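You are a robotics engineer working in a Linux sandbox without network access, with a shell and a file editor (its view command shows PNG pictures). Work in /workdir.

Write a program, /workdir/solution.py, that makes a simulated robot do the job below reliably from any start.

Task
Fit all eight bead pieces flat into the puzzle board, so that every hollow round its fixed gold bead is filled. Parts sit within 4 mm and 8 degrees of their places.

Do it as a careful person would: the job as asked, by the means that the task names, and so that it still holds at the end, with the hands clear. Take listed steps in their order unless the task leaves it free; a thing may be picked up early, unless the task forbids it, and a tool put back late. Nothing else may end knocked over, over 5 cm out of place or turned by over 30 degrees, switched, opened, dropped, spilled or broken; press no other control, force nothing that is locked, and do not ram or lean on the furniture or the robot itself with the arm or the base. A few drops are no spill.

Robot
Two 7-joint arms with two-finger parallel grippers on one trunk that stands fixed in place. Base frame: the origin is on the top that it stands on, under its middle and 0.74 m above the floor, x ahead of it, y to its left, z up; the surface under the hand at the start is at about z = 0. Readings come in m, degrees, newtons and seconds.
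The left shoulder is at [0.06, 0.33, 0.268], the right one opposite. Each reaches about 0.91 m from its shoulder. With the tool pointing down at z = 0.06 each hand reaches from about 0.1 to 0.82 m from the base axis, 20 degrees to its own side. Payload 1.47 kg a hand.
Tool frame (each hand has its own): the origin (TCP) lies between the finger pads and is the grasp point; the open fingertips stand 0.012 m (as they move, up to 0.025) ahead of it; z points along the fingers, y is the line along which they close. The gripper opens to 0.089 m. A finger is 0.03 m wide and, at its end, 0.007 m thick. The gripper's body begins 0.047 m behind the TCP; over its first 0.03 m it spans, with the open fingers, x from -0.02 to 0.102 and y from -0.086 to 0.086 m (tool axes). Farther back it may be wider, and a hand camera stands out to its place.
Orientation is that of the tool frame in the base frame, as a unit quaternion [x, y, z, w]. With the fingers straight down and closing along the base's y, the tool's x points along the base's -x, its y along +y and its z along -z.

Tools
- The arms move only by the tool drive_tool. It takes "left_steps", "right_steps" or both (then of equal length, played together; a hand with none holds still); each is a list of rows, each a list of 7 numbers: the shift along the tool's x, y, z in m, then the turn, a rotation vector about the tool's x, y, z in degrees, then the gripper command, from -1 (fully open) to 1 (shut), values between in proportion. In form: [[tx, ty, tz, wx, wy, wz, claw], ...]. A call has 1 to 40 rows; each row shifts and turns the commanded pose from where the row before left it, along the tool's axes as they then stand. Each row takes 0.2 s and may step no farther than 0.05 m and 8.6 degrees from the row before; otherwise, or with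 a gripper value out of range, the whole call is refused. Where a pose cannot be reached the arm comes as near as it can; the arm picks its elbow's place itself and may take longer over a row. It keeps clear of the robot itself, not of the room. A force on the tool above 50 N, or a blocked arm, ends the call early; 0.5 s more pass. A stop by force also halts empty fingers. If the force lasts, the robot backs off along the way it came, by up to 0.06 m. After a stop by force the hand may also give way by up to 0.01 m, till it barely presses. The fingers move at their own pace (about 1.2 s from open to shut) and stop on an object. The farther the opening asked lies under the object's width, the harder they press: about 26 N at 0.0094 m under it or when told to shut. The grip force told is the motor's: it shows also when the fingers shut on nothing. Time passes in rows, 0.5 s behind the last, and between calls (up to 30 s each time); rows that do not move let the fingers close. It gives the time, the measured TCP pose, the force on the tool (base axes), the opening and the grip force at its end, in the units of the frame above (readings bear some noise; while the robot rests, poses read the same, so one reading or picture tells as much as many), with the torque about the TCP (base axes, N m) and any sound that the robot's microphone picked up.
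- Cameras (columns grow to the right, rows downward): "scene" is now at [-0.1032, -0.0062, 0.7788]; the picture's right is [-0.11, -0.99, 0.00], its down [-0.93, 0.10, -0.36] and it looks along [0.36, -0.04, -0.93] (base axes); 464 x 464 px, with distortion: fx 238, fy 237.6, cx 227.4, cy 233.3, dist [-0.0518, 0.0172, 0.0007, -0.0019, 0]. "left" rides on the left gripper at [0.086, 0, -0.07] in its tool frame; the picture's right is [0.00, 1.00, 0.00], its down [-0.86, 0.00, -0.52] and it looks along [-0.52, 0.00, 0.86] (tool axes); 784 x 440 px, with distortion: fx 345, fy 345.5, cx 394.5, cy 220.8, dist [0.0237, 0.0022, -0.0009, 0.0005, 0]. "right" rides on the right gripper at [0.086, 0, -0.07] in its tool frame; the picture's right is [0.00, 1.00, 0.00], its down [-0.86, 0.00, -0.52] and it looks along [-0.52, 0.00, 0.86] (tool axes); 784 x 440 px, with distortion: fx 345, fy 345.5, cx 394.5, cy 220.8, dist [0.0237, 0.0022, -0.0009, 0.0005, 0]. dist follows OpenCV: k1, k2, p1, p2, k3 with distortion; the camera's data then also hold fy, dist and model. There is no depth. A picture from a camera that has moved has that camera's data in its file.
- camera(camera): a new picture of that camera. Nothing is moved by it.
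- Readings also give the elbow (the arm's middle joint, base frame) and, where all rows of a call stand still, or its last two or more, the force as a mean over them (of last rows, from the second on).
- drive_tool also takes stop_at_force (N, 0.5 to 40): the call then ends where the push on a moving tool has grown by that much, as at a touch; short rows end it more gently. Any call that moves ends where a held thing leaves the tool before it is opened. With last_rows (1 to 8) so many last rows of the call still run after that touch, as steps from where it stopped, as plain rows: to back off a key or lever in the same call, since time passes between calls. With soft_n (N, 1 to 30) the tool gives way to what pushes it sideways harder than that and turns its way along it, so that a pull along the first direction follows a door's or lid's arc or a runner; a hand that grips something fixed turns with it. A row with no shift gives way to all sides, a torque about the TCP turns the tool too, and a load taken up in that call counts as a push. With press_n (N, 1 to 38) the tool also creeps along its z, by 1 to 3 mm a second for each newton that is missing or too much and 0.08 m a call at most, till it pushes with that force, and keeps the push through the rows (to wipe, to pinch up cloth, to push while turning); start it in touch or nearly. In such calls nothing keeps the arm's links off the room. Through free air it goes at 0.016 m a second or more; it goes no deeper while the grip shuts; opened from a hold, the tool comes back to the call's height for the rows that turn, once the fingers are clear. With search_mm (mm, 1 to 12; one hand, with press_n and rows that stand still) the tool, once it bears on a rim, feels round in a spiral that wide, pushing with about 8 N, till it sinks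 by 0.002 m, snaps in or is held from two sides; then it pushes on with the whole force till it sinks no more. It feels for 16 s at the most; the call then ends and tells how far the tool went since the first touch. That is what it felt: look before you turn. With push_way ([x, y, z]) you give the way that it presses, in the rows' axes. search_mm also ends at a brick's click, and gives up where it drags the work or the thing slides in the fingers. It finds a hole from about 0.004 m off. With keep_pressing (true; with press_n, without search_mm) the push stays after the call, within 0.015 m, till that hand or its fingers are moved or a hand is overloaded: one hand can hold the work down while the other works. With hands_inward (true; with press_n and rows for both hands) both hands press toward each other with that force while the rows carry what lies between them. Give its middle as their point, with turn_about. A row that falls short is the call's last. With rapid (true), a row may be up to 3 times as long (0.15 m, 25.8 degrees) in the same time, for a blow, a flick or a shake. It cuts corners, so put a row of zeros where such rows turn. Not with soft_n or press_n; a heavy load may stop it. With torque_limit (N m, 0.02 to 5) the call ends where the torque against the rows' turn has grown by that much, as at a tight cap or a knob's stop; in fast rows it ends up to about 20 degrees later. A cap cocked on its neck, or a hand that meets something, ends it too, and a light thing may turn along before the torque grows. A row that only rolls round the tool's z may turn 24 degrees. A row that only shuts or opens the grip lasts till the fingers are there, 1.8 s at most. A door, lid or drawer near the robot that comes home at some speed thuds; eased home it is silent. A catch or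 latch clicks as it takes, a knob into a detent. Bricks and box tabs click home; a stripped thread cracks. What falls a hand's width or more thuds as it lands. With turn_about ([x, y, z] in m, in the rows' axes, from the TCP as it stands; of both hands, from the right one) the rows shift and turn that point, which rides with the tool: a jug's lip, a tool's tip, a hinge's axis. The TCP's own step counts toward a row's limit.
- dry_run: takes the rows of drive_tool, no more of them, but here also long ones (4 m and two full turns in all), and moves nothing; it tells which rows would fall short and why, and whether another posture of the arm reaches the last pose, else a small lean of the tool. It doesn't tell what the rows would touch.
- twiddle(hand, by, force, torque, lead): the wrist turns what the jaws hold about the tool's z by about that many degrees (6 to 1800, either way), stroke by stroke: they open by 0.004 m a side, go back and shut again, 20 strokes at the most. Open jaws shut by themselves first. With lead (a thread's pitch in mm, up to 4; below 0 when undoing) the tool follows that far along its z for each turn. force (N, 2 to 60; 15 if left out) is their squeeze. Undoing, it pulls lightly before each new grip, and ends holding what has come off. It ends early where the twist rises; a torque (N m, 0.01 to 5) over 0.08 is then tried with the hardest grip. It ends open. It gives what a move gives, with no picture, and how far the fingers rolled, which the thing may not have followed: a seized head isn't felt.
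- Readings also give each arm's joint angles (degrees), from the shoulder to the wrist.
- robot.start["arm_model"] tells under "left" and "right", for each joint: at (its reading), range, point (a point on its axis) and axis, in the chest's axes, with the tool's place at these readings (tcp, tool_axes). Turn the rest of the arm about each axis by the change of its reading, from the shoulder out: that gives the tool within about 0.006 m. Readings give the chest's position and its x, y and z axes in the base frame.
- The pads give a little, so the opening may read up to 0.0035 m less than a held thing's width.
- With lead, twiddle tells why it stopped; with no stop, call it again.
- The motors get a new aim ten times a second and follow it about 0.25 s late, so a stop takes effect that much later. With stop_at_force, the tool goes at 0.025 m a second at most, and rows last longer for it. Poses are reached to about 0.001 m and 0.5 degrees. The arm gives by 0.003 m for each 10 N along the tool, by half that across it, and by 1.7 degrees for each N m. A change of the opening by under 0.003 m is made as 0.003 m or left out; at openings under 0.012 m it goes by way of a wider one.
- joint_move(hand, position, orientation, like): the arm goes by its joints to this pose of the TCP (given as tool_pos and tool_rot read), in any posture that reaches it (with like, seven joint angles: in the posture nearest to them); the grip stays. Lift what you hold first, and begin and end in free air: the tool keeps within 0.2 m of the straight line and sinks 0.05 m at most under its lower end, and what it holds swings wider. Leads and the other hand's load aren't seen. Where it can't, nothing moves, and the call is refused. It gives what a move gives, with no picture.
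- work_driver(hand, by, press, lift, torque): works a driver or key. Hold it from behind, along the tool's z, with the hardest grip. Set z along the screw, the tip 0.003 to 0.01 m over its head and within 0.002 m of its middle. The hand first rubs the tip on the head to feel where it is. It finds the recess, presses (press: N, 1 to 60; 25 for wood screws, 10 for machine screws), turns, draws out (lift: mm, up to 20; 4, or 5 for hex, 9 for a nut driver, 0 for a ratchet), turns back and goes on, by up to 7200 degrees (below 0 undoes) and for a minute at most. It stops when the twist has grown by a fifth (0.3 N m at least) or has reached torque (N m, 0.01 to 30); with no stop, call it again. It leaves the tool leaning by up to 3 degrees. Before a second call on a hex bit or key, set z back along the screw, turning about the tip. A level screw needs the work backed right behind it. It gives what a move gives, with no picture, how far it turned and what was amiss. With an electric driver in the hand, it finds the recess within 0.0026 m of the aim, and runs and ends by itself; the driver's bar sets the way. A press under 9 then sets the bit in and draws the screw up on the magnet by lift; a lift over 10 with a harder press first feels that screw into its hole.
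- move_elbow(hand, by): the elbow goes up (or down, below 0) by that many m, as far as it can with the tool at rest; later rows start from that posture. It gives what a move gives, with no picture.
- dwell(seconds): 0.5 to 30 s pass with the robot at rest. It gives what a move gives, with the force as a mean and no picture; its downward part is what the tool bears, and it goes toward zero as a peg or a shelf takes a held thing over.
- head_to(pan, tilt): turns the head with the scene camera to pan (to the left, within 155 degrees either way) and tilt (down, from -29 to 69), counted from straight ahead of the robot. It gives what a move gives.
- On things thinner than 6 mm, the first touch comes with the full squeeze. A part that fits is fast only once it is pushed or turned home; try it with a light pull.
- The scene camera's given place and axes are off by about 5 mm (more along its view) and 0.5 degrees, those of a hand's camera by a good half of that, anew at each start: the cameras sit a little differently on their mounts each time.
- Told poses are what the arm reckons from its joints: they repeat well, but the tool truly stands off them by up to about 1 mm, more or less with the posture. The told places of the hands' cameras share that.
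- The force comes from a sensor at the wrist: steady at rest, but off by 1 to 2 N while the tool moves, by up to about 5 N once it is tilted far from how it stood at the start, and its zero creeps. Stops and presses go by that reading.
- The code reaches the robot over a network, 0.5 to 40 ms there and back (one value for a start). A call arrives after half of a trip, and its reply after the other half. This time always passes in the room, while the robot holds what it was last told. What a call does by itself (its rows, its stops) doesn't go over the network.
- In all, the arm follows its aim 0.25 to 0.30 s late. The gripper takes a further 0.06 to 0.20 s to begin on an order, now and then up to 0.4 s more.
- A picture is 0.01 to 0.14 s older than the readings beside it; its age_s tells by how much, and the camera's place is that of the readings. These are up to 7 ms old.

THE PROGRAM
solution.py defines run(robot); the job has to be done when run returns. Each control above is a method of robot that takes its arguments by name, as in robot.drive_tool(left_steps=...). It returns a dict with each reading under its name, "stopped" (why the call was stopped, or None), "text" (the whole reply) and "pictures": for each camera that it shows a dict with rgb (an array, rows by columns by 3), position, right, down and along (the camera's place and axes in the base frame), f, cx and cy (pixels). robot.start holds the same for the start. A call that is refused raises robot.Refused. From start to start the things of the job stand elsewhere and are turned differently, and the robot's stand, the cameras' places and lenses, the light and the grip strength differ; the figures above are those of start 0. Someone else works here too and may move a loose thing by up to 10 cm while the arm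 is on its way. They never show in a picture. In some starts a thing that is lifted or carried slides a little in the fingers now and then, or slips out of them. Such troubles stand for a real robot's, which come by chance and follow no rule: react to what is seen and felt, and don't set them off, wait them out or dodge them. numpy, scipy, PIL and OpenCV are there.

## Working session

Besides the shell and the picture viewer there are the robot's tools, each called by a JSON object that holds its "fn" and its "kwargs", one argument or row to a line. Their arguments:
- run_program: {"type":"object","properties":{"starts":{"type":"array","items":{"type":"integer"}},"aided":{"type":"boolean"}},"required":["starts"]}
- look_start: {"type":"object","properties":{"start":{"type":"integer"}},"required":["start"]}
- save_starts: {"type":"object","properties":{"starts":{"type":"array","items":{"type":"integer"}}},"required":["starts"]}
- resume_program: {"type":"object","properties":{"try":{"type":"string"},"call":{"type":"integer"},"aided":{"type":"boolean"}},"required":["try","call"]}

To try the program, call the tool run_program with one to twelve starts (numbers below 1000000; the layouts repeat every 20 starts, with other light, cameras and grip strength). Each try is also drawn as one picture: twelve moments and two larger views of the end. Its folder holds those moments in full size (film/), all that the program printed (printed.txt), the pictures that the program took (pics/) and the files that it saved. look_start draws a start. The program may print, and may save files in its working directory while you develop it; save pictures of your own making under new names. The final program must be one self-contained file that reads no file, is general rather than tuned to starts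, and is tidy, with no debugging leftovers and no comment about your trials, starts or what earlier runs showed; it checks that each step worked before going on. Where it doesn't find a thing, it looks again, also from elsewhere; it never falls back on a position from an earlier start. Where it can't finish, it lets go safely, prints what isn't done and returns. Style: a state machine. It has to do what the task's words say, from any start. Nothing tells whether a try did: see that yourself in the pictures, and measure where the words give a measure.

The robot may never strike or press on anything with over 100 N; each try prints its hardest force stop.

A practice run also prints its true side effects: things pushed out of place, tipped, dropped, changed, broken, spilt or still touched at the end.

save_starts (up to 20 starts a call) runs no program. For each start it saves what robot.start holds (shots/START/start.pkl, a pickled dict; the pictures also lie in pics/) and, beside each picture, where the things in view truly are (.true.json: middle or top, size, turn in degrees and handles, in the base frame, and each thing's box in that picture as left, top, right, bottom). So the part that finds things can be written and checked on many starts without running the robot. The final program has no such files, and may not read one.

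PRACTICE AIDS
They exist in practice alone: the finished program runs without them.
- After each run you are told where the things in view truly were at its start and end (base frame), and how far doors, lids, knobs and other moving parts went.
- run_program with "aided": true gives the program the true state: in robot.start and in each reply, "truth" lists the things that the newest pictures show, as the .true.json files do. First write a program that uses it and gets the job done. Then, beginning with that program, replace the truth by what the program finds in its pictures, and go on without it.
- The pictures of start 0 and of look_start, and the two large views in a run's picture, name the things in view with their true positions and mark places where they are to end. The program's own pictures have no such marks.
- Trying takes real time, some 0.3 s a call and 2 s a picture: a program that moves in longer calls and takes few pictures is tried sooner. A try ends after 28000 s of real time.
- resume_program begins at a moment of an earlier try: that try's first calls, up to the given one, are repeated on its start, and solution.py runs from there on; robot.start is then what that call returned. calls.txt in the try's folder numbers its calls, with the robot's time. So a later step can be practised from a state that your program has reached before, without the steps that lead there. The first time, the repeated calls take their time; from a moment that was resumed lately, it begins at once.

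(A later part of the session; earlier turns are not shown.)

View /workdir/viz/a.png

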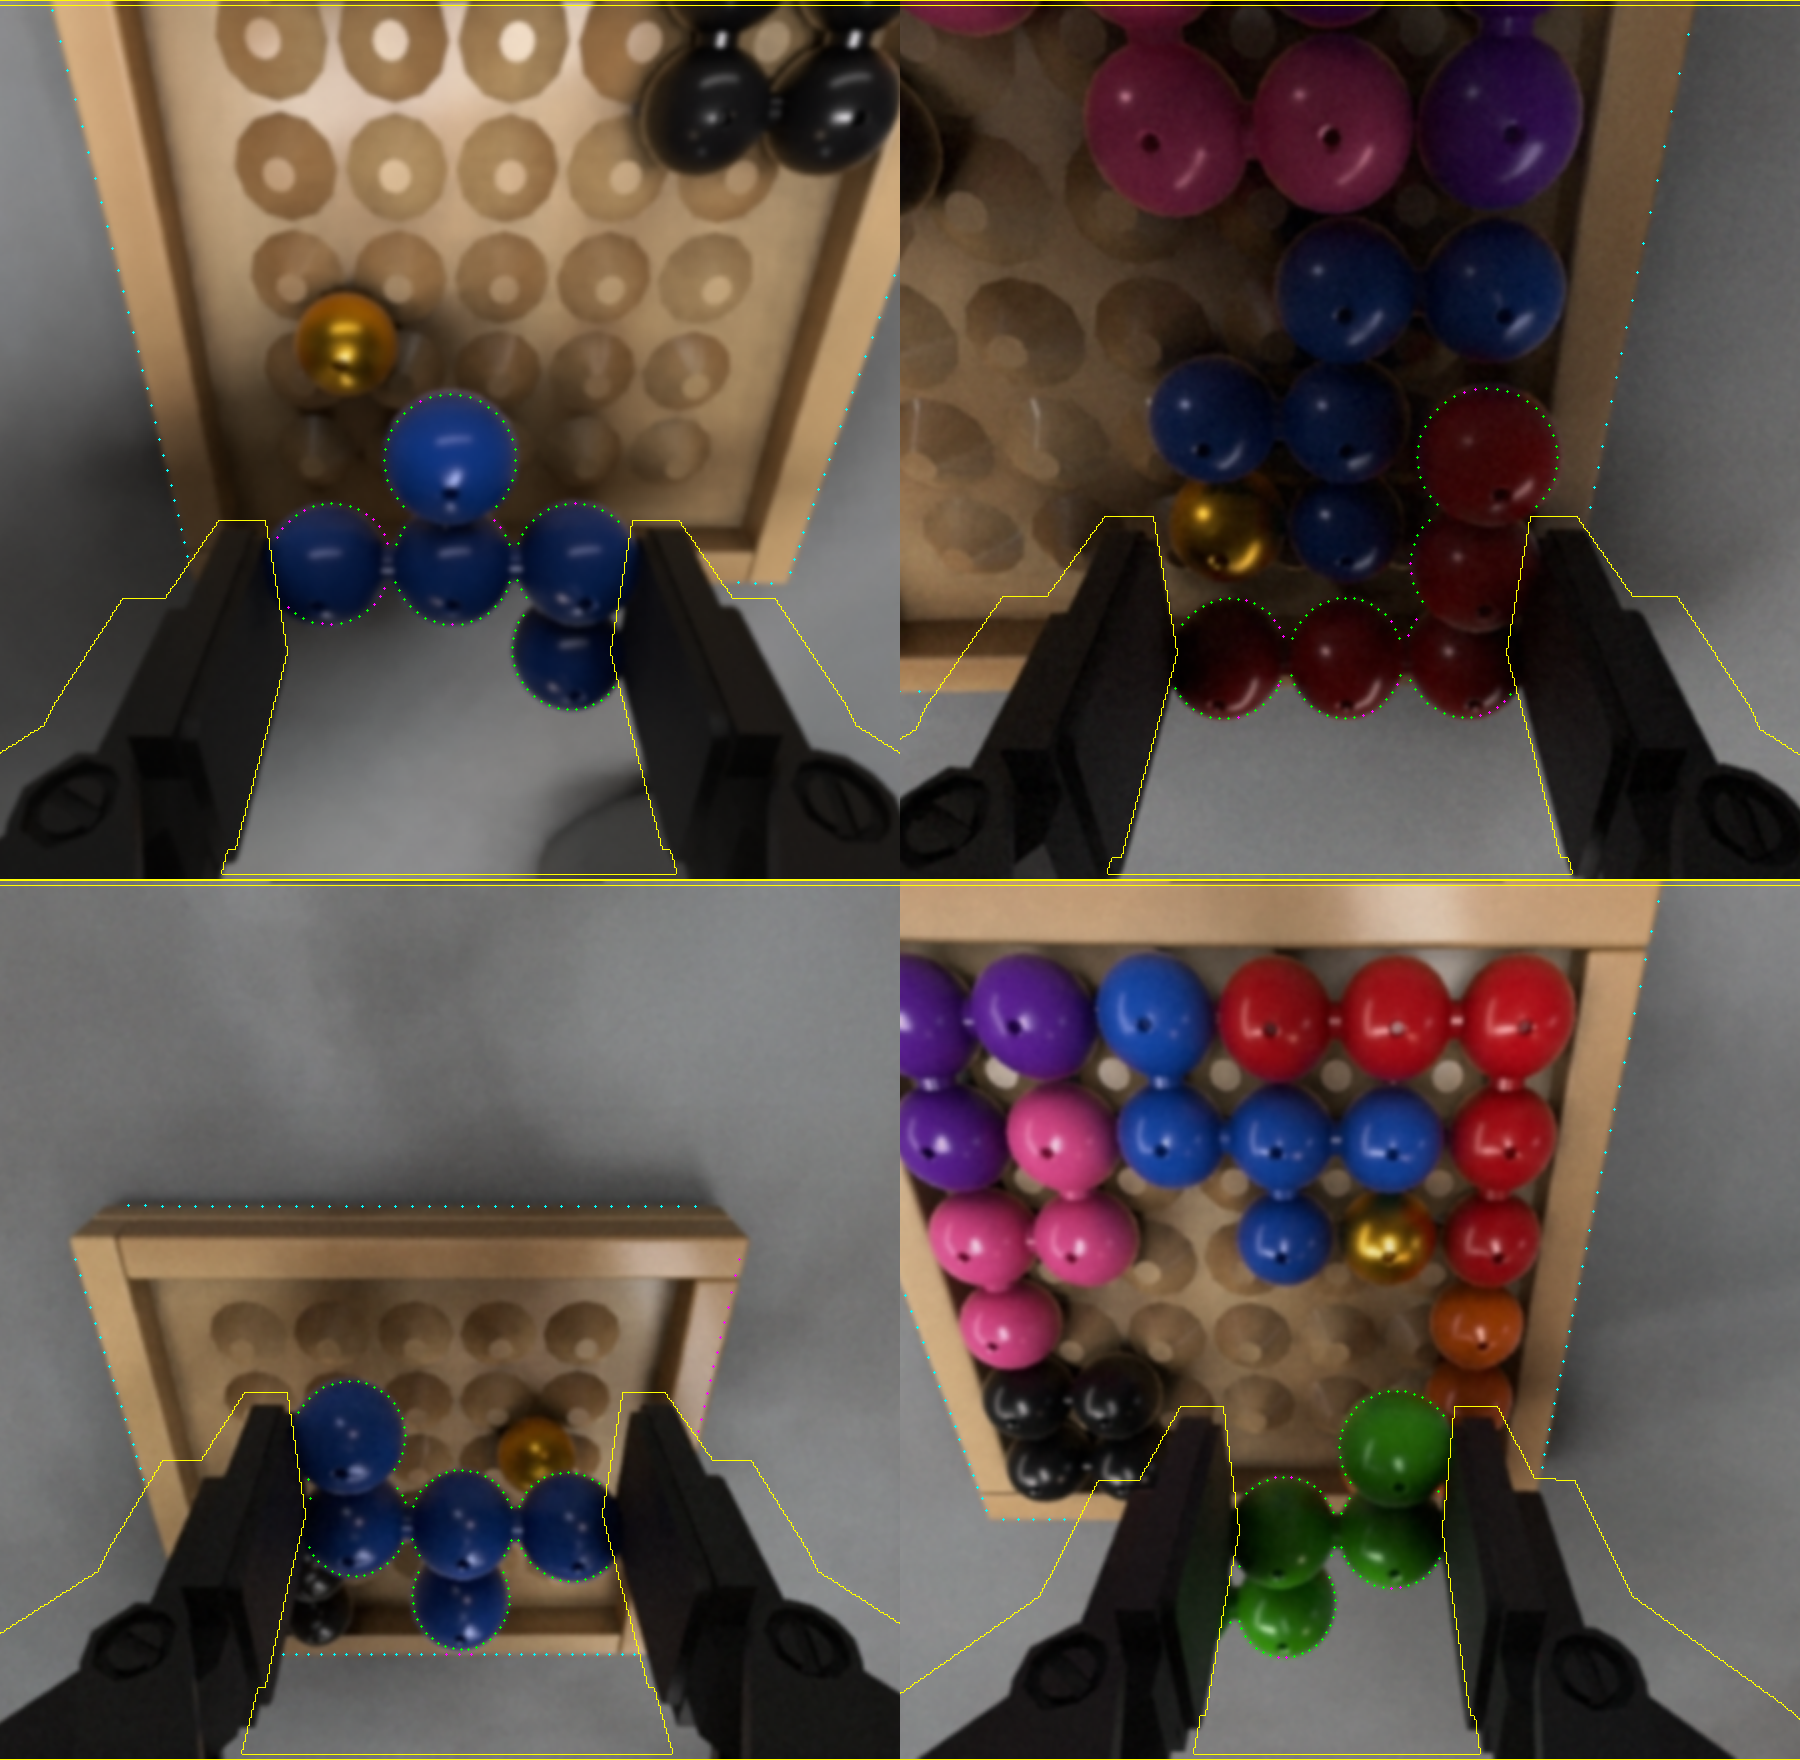

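```bash
cd /workdir/dev; wc -l *.py; cat p1_head.py p2_kin.py p3_puzzle.py
```

```text
   64 base.py
   25 cam.py
    4 data.py
   33 e1.py
   61 e2.py
   27 e3.py
   14 e4.py
   45 e5.py
   46 e6.py
   24 k0.py
   16 lib.py
  106 p1_head.py
  125 p2_kin.py
  115 p3_puzzle.py
  101 p4_plan.py
  290 p5_vision.py
  101 p6_rig.py
    8 t1.py
   21 t2.py
   24 t3.py
   45 t4.py
   16 t5.py
    7 t6.py
   26 v1.py
   19 v2.py
   25 v3.py
   11 v4.py
   17 v5.py
   36 v6.py
    6 v7.py
   31 v8.py
 1489 total
"""Fit the eight bead pieces into the puzzle board.

Lengths are in metres and angles in degrees, in the robot's base frame unless said otherwise.
"""
import itertools
from dataclasses import dataclass
from functools import lru_cache

import cv2
import numpy as np
from scipy.optimize import least_squares
from scipy.spatial.transform import Rotation

# ---------------------------------------------------------------- the puzzle

PITCH = 0.0205          # from one hollow to the next
RADIUS = 0.010          # of a bead
CELLS = 6               # hollows along a side of the board
BOARD_HALF = 0.0715     # from the board's middle to the outside of its wall
WALL = 0.010            # the wall's thickness
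WALL_TOP = 0.022
CONE_TOP = 0.0165       # the cones that stand between the hollows
SEAT = 0.020            # height of a bead's middle in its hollow

SHAPES = {
    "red": ((0, 2), (1, 2), (2, 2), (0, 1), (0, 0)),
    "orange": ((0, 1), (1, 1), (2, 1), (2, 0)),
    "blue": ((1, 2), (1, 1), (2, 1), (1, 0), (0, 0)),
    "green": ((0, 2), (1, 2), (1, 1), (2, 1), (2, 0)),
    "white": ((1, 0), (0, 1), (1, 1), (2, 1), (1, 2)),
    "purple": ((0, 1), (0, 0), (1, 0)),
    "pink": ((0, 1), (1, 1), (1, 0), (2, 0)),
    "black": ((0, 0), (0, 1), (1, 0), (1, 1)),
}
HANDED = ("orange", "blue", "pink")     # the shapes that differ from their mirror images

# ---------------------------------------------------------------- the robot

HANDS = ("left", "right")
SIDE = {"left": 1, "right": -1}
FULL_GAP = 0.0888
FINGER_HALF_WIDTH = 0.015
FINGER_THICKNESS = 0.007
GRIP_DEPTH = 0.0035     # how far the fingertips reach below the beads' middles
UP = np.array([0.0, 0.0, 1.0])


def wrap(angle):
    return (angle + 180.0) % 360.0 - 180.0


def turn(axis, angle):
    c, s = np.cos(np.radians(angle)), np.sin(np.radians(angle))
    if axis == "x":
        return np.array([[1.0, 0, 0], [0, c, -s], [0, s, c]])
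    if axis == "y":
        return np.array([[c, 0, s], [0, 1.0, 0], [-s, 0, c]])
    return np.array([[c, -s, 0], [s, c, 0], [0, 0, 1.0]])


class Pose:
    """A rigid frame: its axes as columns, and its origin."""

    def __init__(self, axes=np.eye(3), origin=(0.0, 0.0, 0.0)):
        self.axes, self.origin = np.array(axes, float), np.array(origin, float)

    def __matmul__(self, other):
        if isinstance(other, Pose):
            return Pose(self.axes @ other.axes, self @ other.origin)
        return np.asarray(other) @ self.axes.T + self.origin

    def inverse(self):
        return Pose(self.axes.T, -self.axes.T @ self.origin)

    def moved(self, shift, rotvec=(0.0, 0.0, 0.0)):
        """Shifted, and turned about its origin, along the axes of the frame it is given in."""
        return Pose(Rotation.from_rotvec(rotvec, degrees=True).as_matrix() @ self.axes, self.origin + shift)

    def at_height(self, z):
        return Pose(self.axes, (*self.origin[:2], z))

    def angle_to(self, other):
        return np.degrees(Rotation.from_matrix(self.axes.T @ other.axes).magnitude())

    @property
    def yaw(self):
        return np.degrees(np.arctan2(-self.axes[0, 1], self.axes[1, 1]))

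    @property
    def tilt(self):
        return np.degrees(np.arccos(min(1.0, abs(self.axes[2, 2]))))


def flat(x, y, z, yaw):
    return Pose(turn("z", yaw), (x, y, z))


def pointing_down(x, y, z, yaw):
    return Pose(turn("z", yaw) @ np.diag([-1.0, 1.0, -1.0]), (x, y, z))


def tip_lead(gap):
    """How far the fingertips stand ahead of the TCP: the fingers swing on links."""
    return np.sqrt(0.055 ** 2 - (gap / 2 - 0.0095) ** 2) - 0.030


# ---------------------------------------------------------------- arm geometry

LINKS = np.array([(0, 0, 0), (0, 0, 0), (0, 0, 0.293), (0.0525, 0, 0), (-0.0776, 0, 0.3425), (0, 0, 0),
                  (-0.076, 0, 0.097), (0, 0, 0.1498)])
JOINT_LOW = np.array([-150, -110, -170, 5, -80, 10, -160])
JOINT_HIGH = np.array([150, 110, 170, 175, 80, 170, 160])

# The left arm's outline as capsules: link (7 is the tool), two ends, radius. The right is its mirror image.
ARM_CAPSULES = (
    (0, (0, 0, -0.25), (0, 0, -0.07), 0.052), (0, (0, -0.07, 0), (0, 0.045, 0), 0.056),
    (1, (0, -0.075, 0), (0, -0.06, 0.14), 0.054), (1, (0, 0, 0.12), (0, 0, 0.22), 0.055),
    (2, (0.0525, -0.05, 0), (0.0525, 0.05, 0), 0.058), (2, (0, 0, -0.08), (0, -0.05, 0), 0.055),
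    (3, (0, 0, 0), (-0.0776, 0, 0.09), 0.058), (3, (-0.0776, 0, 0.09), (-0.0776, 0, 0.24), 0.048),
    (4, (0, -0.03, -0.09), (0, -0.03, 0), 0.05), (5, (0, 0, 0), (-0.076, 0, 0), 0.052),
    (7, (0, 0, -0.24), (0, 0, -0.155), 0.045),
    (7, (0, -0.017, -0.135), (0, 0.017, -0.135), 0.039), (7, (0, -0.025, -0.10), (0, 0.025, -0.10), 0.032),
    (7, (0, -0.032, -0.07), (0, 0.032, -0.07), 0.025), (7, (0.09, 0, -0.075), (0.03, 0, -0.13), 0.024),
)
MAST_CAPSULES = (((0, 0, 0), (0, 0, 0.04), 0.056), ((-0.11, 0.01, 0.098), (0.062, 0.01, 0.098), 0.018),
                 ((-0.11, -0.01, 0.098), (0.062, -0.01, 0.098), 0.018),
                 ((-0.01, 0, 0.11), (-0.16, 0, 0.70), 0.03), ((-0.15, 0, 0.75), (-0.13, 0, 0.80), 0.09))


def spheres(start, end, radius):
    count = 2 + int(np.linalg.norm(np.subtract(end, start)) / (0.7 * radius))
    return np.c_[np.linspace(start, end, count), np.full(count, radius)]


MAST = np.vstack([spheres(*capsule) for capsule in MAST_CAPSULES])
ARM = [np.vstack([spheres(*c[1:]) for c in ARM_CAPSULES if c[0] == link] or [np.zeros((0, 4))])
       for link in range(8)]


def shoulder(hand):
    return np.array([0.06, 0.33 * SIDE[hand], 0.268])


def link_frames(hand, joints):
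    """The frames of the seven links and of the tool."""
    frame, frames = Pose(origin=shoulder(hand)), []
    for k, angle in enumerate(joints):
        frame = frame @ Pose(turn("y", angle) if k % 2 else turn("z", -SIDE[hand] * angle), LINKS[k])
        frames.append(frame)
    return frames + [frame @ Pose(turn("z", 180), LINKS[7])]


def posture(hand, tool):
    """Joint angles that give this tool pose with the elbow up, or None where there are none in range."""
    along = tool.axes[:, 2]
    flange = tool @ (0, 0, -LINKS[6, 2] - LINKS[7, 2]) - shoulder(hand)
    upper, fore = LINKS[2] + LINKS[3], LINKS[4]
    a, b = np.linalg.norm(upper), np.linalg.norm(fore)
    lean_a, lean_b = np.arctan2(upper[0], upper[2]), np.arctan2(fore[0], fore[2])
    forearm, wrist = np.eye(3), None
    heading = flange * (1, 1, 0)
    for _ in range(12):
        offset = heading - (heading @ along) * along
        before, wrist = wrist, flange + LINKS[6, 0] * offset / np.linalg.norm(offset)
        c = np.linalg.norm(wrist)
        if not abs(a - b) < c < a + b - 0.004:
            return None
        azimuth = np.degrees(np.arctan2(wrist[1], wrist[0]))
        q2 = np.degrees(np.arccos(wrist[2] / c) - lean_a - np.arccos((a * a + c * c - b * b) / (2 * a * c)))
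        q4 = np.degrees(lean_a - lean_b + np.arccos((c * c - a * a - b * b) / (2 * a * b)))
        forearm = turn("z", azimuth) @ turn("y", q2 + q4)
        heading = forearm[:, 2]
        if before is not None and np.linalg.norm(wrist - before) < 2e-4:
            break
    else:
        return None
    rest = forearm.T @ tool.axes @ turn("z", 180)
    q5, q6, q7 = np.degrees([np.arctan2(rest[1, 2], rest[0, 2]), np.arccos(min(1.0, rest[2, 2])),
                             np.arctan2(rest[2, 1], -rest[2, 0])])
    joints = np.array([-SIDE[hand] * azimuth, q2, 0, q4, -SIDE[hand] * q5, q6, -SIDE[hand] * q7])
    return joints if ((JOINT_LOW <= joints) & (joints <= JOINT_HIGH)).all() else None


def outline(hand, joints, gap):
    """Spheres (middle, radius) that cover the arm, link by link."""
    fingers = [spheres((0, s * (gap / 2 + 0.003), 0.008), (0, s * (0.045 + 0.3 * gap), -0.055), 0.017)
               for s in (-1, 1)]
    parts = ARM[:7] + [np.vstack([ARM[7], *fingers])]
    return [np.c_[frame @ (part[:, :3] * (1, SIDE[hand], 1)), part[:, 3]]
            for frame, part in zip(link_frames(hand, joints), parts)]


def distance(first, second):
    between = np.linalg.norm(first[:, None, :3] - second[None, :, :3], axis=2)
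    return (between - first[:, 3:] - second[:, 3]).min()


def clearance(hand, joints, gap, others):
    """The least distance from the arm to the mast, to the spheres `others` and to its own foot."""
    parts = outline(hand, joints, gap)
    return min(distance(np.vstack(parts[1:]), np.vstack([MAST, others])),
               distance(np.vstack(parts[5:]), np.vstack(parts[:2])))


def parked(azimuth, roll=90.0):
    """The posture of an idle arm: high, folded and turned outward by `azimuth`."""
    return np.array([-azimuth, -12, 0, 62, 0, 130, roll])


def sweep(hand, start, goal, step=0.035):
    """Tool poses from start to goal that go round the arm's foot and keep the wrist off its stop."""
    foot = shoulder(hand)

    def polar(tool):
        dx, dy = (tool.origin - foot)[:2]
        azimuth = np.degrees(np.arctan2(dy, dx))
        middle = azimuth + 180
        lean = Rotation.from_matrix(pointing_down(0, 0, 0, tool.yaw).axes.T @ tool.axes).as_rotvec(degrees=True)
        return np.r_[np.hypot(dx, dy), azimuth, tool.origin[2], middle + wrap(tool.yaw - middle), lean]

    a, b = polar(start), polar(goal)
    change = b - a
    length = np.linalg.norm([change[0], max(a[0], b[0]) * np.radians(change[1]), change[2]])
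    count = max(1, int(np.ceil(max(length / step, np.linalg.norm(change[3:]) / 7.5))))
    poses = []
    for reach, azimuth, z, yaw, *lean in np.linspace(a, b, count + 1)[1:]:
        x, y, _ = foot + turn("z", azimuth) @ (reach, 0, 0)
        poses.append(pointing_down(x, y, z, yaw) @ Pose().moved(0, lean))
    return poses


# ---------------------------------------------------------------- tiling and grasps

def cell_xy(cells):
    """Where hollows lie in the board's frame."""
    return (np.asarray(cells, float) - (CELLS - 1) / 2) * PITCH


def beads_of(name):
    """The middles of a piece's beads in its own frame, whose origin is their mean."""
    cells = np.array(SHAPES[name], float)
    return np.c_[(cells - cells.mean(axis=0)) * PITCH, np.zeros(len(cells))]


def turned_cells(name, quarters):
    cells = SHAPES[name]
    for _ in range(quarters):
        cells = [(-y, x) for x, y in cells]
    x0, y0 = min(cells)
    return frozenset((x - x0, y - y0) for x, y in cells)


def symmetries(name):
    """The turns about the upright that leave a piece as it was."""
    return [90 * k for k in range(4) if turned_cells(name, k) == turned_cells(name, 0)]


def solve_tiling(free, names):
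    """Each piece's pose in the board's frame such that they cover the free hollows, or None."""
    if not names:
        return {}
    x0, y0 = min(free)
    for name in names:
        for quarters in range(4 // len(symmetries(name))):
            cells = {(x0 + x, y0 + y) for x, y in turned_cells(name, quarters)}
            rest = solve_tiling(free - cells, [n for n in names if n != name]) if cells <= free else None
            if rest is not None:
                return {name: flat(*cell_xy(list(cells)).mean(axis=0), SEAT, 90 * quarters), **rest}
    return None


@dataclass(frozen=True)
class Grasp:
    tool: Pose          # in the piece's frame
    width: float
    flaw: float         # 0 for the best hold


def pinch(beads, tool):
    """Where each finger stops as it closes on these beads, and which of them it meets."""
    local = tool.inverse() @ beads
    beside = np.maximum(np.abs(local[:, 0]) - FINGER_HALF_WIDTH, 0)
    beyond = np.hypot(beside, np.maximum(local[:, 2], 0))
    bulge = np.sqrt(np.maximum(RADIUS ** 2 - beyond ** 2, 0))
    reach = np.where(beyond < RADIUS, np.outer((-1, 1), local[:, 1]) + bulge, -1.0)
    return reach.max(axis=1) * (-1, 1), reach > reach.max(axis=1, keepdims=True) - 1e-4


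def grasp_at(beads, across, lean):
    """Fingers that close along y about x = across, or None where that is no safe hold.

    Leaning fingers take the beads at `across` with their lower corner.
    """
    corner = np.sign(lean) * (FINGER_HALF_WIDTH - 0.006)
    tips = Pose(pointing_down(0, 0, 0, 0).axes @ turn("y", -lean), (across, 0, 0))
    tips = tips @ Pose(origin=(-corner, 0, GRIP_DEPTH))
    (low, high), (on_low, on_high) = pinch(beads, tips)
    if not 0 < high - low < 0.07:
        return None
    first, second, touched = beads[on_low, 0], beads[on_high, 0], beads[on_low | on_high, 0]
    overlap = min(first.max(), second.max()) - max(first.min(), second.min())
    drift = max(np.abs(pinch(beads, tips.moved((off, 0, 0)))[0] - (low, high)).max() for off in (-0.0025, 0.0025))
    if overlap < -1e-4 or drift > 3e-4 or abs(touched.max() + touched.min() - 2 * across) > 1e-3:
        return None
    if np.ptp(touched) < 1e-3:
        flaw = 1.0 + 200 * abs(across)
    elif np.ptp(touched) > 1.2 * PITCH:
        flaw = 1.0
    else:
        flaw = 0.0 if overlap > 1e-3 else 0.5
    tool = tips @ Pose(origin=(0, (low + high) / 2, -tip_lead(high - low)))
    return Grasp(tool, high - low, flaw + abs(lean) / 8)


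@lru_cache(maxsize=None)
def grasps_of(name):
    """The ways to pinch a piece from above that still hold when the hand is a little off."""
    grasps = []
    for yaw, lean in itertools.product(range(0, 360, 45), (0, -18, 18, -33, 33)):
        beads = beads_of(name) @ turn("z", yaw)
        for across in sorted({round((a + b) / 2, 5) for a in beads[:, 0] for b in beads[:, 0]}):
            grasp = grasp_at(beads, across, lean)
            if grasp:
                grasps.append(Grasp(flat(0, 0, 0, yaw) @ grasp.tool, grasp.width, grasp.flaw))
    return sorted(grasps, key=lambda grasp: grasp.flaw)


def finger_gap_to(points, tool, inner, outer):
    """Level distance from points to the ground that the fingers cover between two openings."""
    local = np.abs(flat(*(tool @ (0, 0, tip_lead(inner))), tool.yaw).inverse() @ points)
    dx = np.maximum(local[:, 0] - FINGER_HALF_WIDTH - 0.02 * np.sin(np.radians(tool.tilt)), 0)
    dy = np.maximum(np.maximum(inner / 2 - local[:, 1], local[:, 1] - outer / 2 - FINGER_THICKNESS), 0)
    return np.hypot(dx, dy)


WALL_POINTS = np.array([turn("z", 90 * k) @ (t, BOARD_HALF - d, WALL_TOP) for k in range(4)
                        for t in np.linspace(-BOARD_HALF, BOARD_HALF, 49) for d in (0, WALL / 2, WALL)])


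def finger_floor(tool, inner, outer, beads, wall):
    """The height at which the fingertips come down on one of these beads or wall points."""
    gaps = finger_gap_to(beads, tool, inner, outer)
    tops = beads[gaps < RADIUS, 2] + np.sqrt(RADIUS ** 2 - gaps[gaps < RADIUS] ** 2)
    return max([0.0, *tops, *wall[finger_gap_to(wall, tool, inner, outer) < 0.002, 2]])
```

```bash
cd /workdir/dev; cat p4_plan.py p6_rig.py
```

```text
# ---------------------------------------------------------------- planning a move

CARRY_HEIGHT = 0.060        # of a carried piece's middle
APPROACH_HEIGHT = 0.13      # of the TCP between two moves
GRIP_PLAY = 0.018           # how much wider than the piece the fingers come down
RELEASE_PLAY = 0.006        # and how much wider they let it go
PARKINGS = (30, 70, 110, 145)
GOOD_GRASP = 1.1
TIGHT, ROOMY = 0.008, 0.05  # the least clearance of the arm, and one that is ample


def other(hand):
    return HANDS[1 - HANDS.index(hand)]


def release_drop(grasp, seat, beads):
    """How far above its seat a piece is when the fingers come to rest on the wall or on these beads."""
    floor = finger_floor(seat @ grasp.tool, grasp.width, grasp.width + RELEASE_PLAY, beads, WALL_POINTS)
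    return max(0.0, floor - (SEAT - GRIP_DEPTH))


def best_order(seats, gold):
    """The order of the pieces that lets the fingers take each of them deepest into the board."""
    beads = {name: seat @ beads_of(name) for name, seat in seats.items()}
    options = {name: [(grasp.flaw, release_drop(grasp, seat, gold[None]),
                       {n: release_drop(grasp, seat, beads[n]) for n in seats})
                      for grasp in grasps_of(name) if grasp.flaw < GOOD_GRASP] for name, seat in seats.items()}

    @lru_cache(maxsize=None)
    def finish(placed):
        ways = []
        for name in sorted(seats.keys() - placed):
            cost = min(flaw + 250 * max([drop] + [drops[n] for n in placed]) for flaw, drop, drops in options[name])
            later, order = finish(placed | {name})
            ways.append((round(cost + later, 6), (name,) + order))
        return min(ways, default=(0.0, ()))

    return list(finish(frozenset())[1])


@dataclass
class Move:
    """One hand taking one piece from `source` to `goal`, with the other arm parked."""
    hand: str
    grasp: Grasp
    source: Pose
    goal: Pose
    cost: float
    spin: float = None      # which of the piece's symmetric turns goes into the board; None for a move on the table
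    parking: float = None

    @property
    def key(self):
        return self.hand, id(self.grasp), self.spin

    def lifted(self, piece):
        return (piece @ self.grasp.tool).moved((CARRY_HEIGHT - piece.origin[2]) * UP)

    def approach(self):
        return (self.source @ self.grasp.tool).at_height(APPROACH_HEIGHT)

    def route(self):
        up, over = self.lifted(self.source), self.lifted(self.goal)
        return [self.approach(), self.source @ self.grasp.tool, up, *sweep(self.hand, up, over),
                self.goal @ self.grasp.tool, over.at_height(APPROACH_HEIGHT)]


@lru_cache(maxsize=None)
def parked_outline(hand, azimuth):
    return np.vstack(outline(hand, parked(azimuth), FULL_GAP))


def rate(move, parkings):
    """Choose the idle arm's parking for a move, and add to its cost what tight clearances are worth."""
    postures = [posture(move.hand, tool) for tool in move.route()]
    if any(joints is None for joints in postures):
        return np.inf
    gap = move.grasp.width + GRIP_PLAY
    own = min(clearance(move.hand, joints, gap, MAST) for joints in postures)
    swept = np.vstack([part for joints in postures for part in outline(move.hand, joints, gap)[3:]])
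    rooms = [min(ROOMY, distance(swept, parked_outline(other(move.hand), azimuth))) for azimuth in parkings]
    move.parking = parkings[int(np.argmax(rooms))]
    room = min(own, max(rooms))
    strain = max(0.0, max(abs(joints[6]) for joints in postures) - 135) / 50
    stretch = max(0.0, 60 - min(joints[3] for joints in postures)) / 30
    return move.cost + 60 * (ROOMY - room) + strain + stretch if room > TIGHT else np.inf


def best_move(moves, parking):
    """The cheapest feasible one of these moves, given where the arms are parked now."""
    best, least = None, np.inf
    for move in sorted(moves, key=lambda move: move.cost):
        if move.cost >= least:
            break
        first = parking[other(move.hand)] or PARKINGS[0]
        cost = rate(move, [first] + [azimuth for azimuth in PARKINGS if azimuth != first])
        if cost < least:
            best, least = move, cost
    return best


# ---------------------------------------------------------------- driving the robot

class Rig:
    """The robot's controls in terms of poses, with its latest readings."""

    def __init__(self, robot):
        self.robot = robot
        self.reading = robot.start
        self.opening = {hand: FULL_GAP for hand in HANDS}
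        self.parking = {hand: None for hand in HANDS}

    def tool(self, hand):
        return Pose(Rotation.from_quat(self.reading[hand + "_tool_rot"]).as_matrix(), self.reading[hand + "_tool_pos"])

    def joints(self, hand):
        return np.array(self.reading[hand + "_joint angles"])

    def gap(self, hand):
        return self.reading[hand + "_finger_gap"]

    def rows(self, hand, poses, opening):
        claw = float(np.clip(1 - 2 * opening / FULL_GAP, -1, 1))
        steps = [a.inverse() @ b for a, b in zip([self.tool(hand)] + poses, poses)]
        return [[*step.origin.tolist(), *Rotation.from_matrix(step.axes).as_rotvec(degrees=True).tolist(), claw]
                for step in steps]

    def reaches(self, hand, poses, opening):
        """Whether the robot itself holds that it can follow these poses."""
        poses = poses if len(poses) <= 40 else poses[:3] + poses[3:-3:2] + poses[-3:]
        reply = self.robot.dry_run(**{hand + "_steps": self.rows(hand, poses, opening)})
        return "fall short" not in reply["text"]

    def drive(self, hand, goal, opening=None, step=0.035, **options):
        """Move the tool to a pose; False if it was stopped on the way or fell short."""
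        if opening is not None:
            self.opening[hand] = min(opening, FULL_GAP)
        self.parking[hand] = None
        rows = self.rows(hand, sweep(hand, self.tool(hand), goal, step), self.opening[hand])
        for first in range(0, len(rows), 40):
            self.reading = self.robot.drive_tool(**{hand + "_steps": rows[first:first + 40]}, **options)
            if self.reading["stopped"]:
                return False
        return np.linalg.norm(self.tool(hand).origin - goal.origin) < 0.004 and self.tool(hand).angle_to(goal) < 2

    def grip(self, hand, opening):
        self.opening[hand] = min(opening, FULL_GAP)
        row = self.rows(hand, [self.tool(hand)], self.opening[hand])[0]
        self.reading = self.robot.drive_tool(**{hand + "_steps": [[0.0] * 6 + row[6:]]})

    def rise(self, hand, height, opening=None):
        tool = self.tool(hand)
        return tool.origin[2] > height - 0.003 or self.drive(hand, tool.at_height(height), opening)

    def room_on_way(self, hand, postures):
        """The least clearance of an arm that goes by its joints through these postures."""
        others = np.vstack(outline(other(hand), self.joints(other(hand)), FULL_GAP))
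        room = ROOMY
        for start, end in zip([self.joints(hand)] + postures, postures):
            for joints in np.linspace(start, end, 14)[1:]:
                height = link_frames(hand, joints)[7].origin[2]
                room = min(room, clearance(hand, joints, self.opening[hand], others), height - 0.06)
        return room

    def travel(self, hand, joints):
        """Take an empty hand to a posture, by way of a roomy one where the straight way is tight."""
        self.rise(hand, APPROACH_HEIGHT)
        self.parking[hand] = None
        now = self.joints(hand)
        leave, arrive = (np.array([np.clip(q[0], -60, 45), -14, 0, 128, 0, 66, q[6]]) for q in (now, joints))
        ways = [[joints], [arrive, joints], [leave, joints], [leave, arrive, joints]]
        for way in sorted(ways, key=lambda way: 0.004 * len(way) - self.room_on_way(hand, way)):
            if all(self.joint_move(hand, stop) for stop in way):
                return True
        return False

    def joint_move(self, hand, joints):
        goal = link_frames(hand, joints)[7]
        try:
            self.reading = self.robot.joint_move(
                hand=hand, position=goal.origin.tolist(), like=[float(angle) for angle in joints],
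                orientation=Rotation.from_matrix(goal.axes).as_quat().tolist())
        except self.robot.Refused:
            return False
        return not self.reading["stopped"] and np.linalg.norm(self.tool(hand).origin - goal.origin) < 0.01

    def park(self, hand, azimuth=PARKINGS[0]):
        if self.parking[hand] != azimuth:
            roll = float(np.clip(self.joints(hand)[6], -120, 120))
            if self.travel(hand, parked(azimuth, roll)):
                self.parking[hand] = azimuth
        return self.parking[hand] == azimuth

    def make_way(self, hand, azimuth):
        """Park the other arm, having first moved this one off where it could be in the way."""
        if self.parking[other(hand)] == azimuth:
            return True
        if self.parking[other(hand)] is not None and self.parking[hand] is None:
            self.park(hand)
        return self.park(other(hand), azimuth)
```

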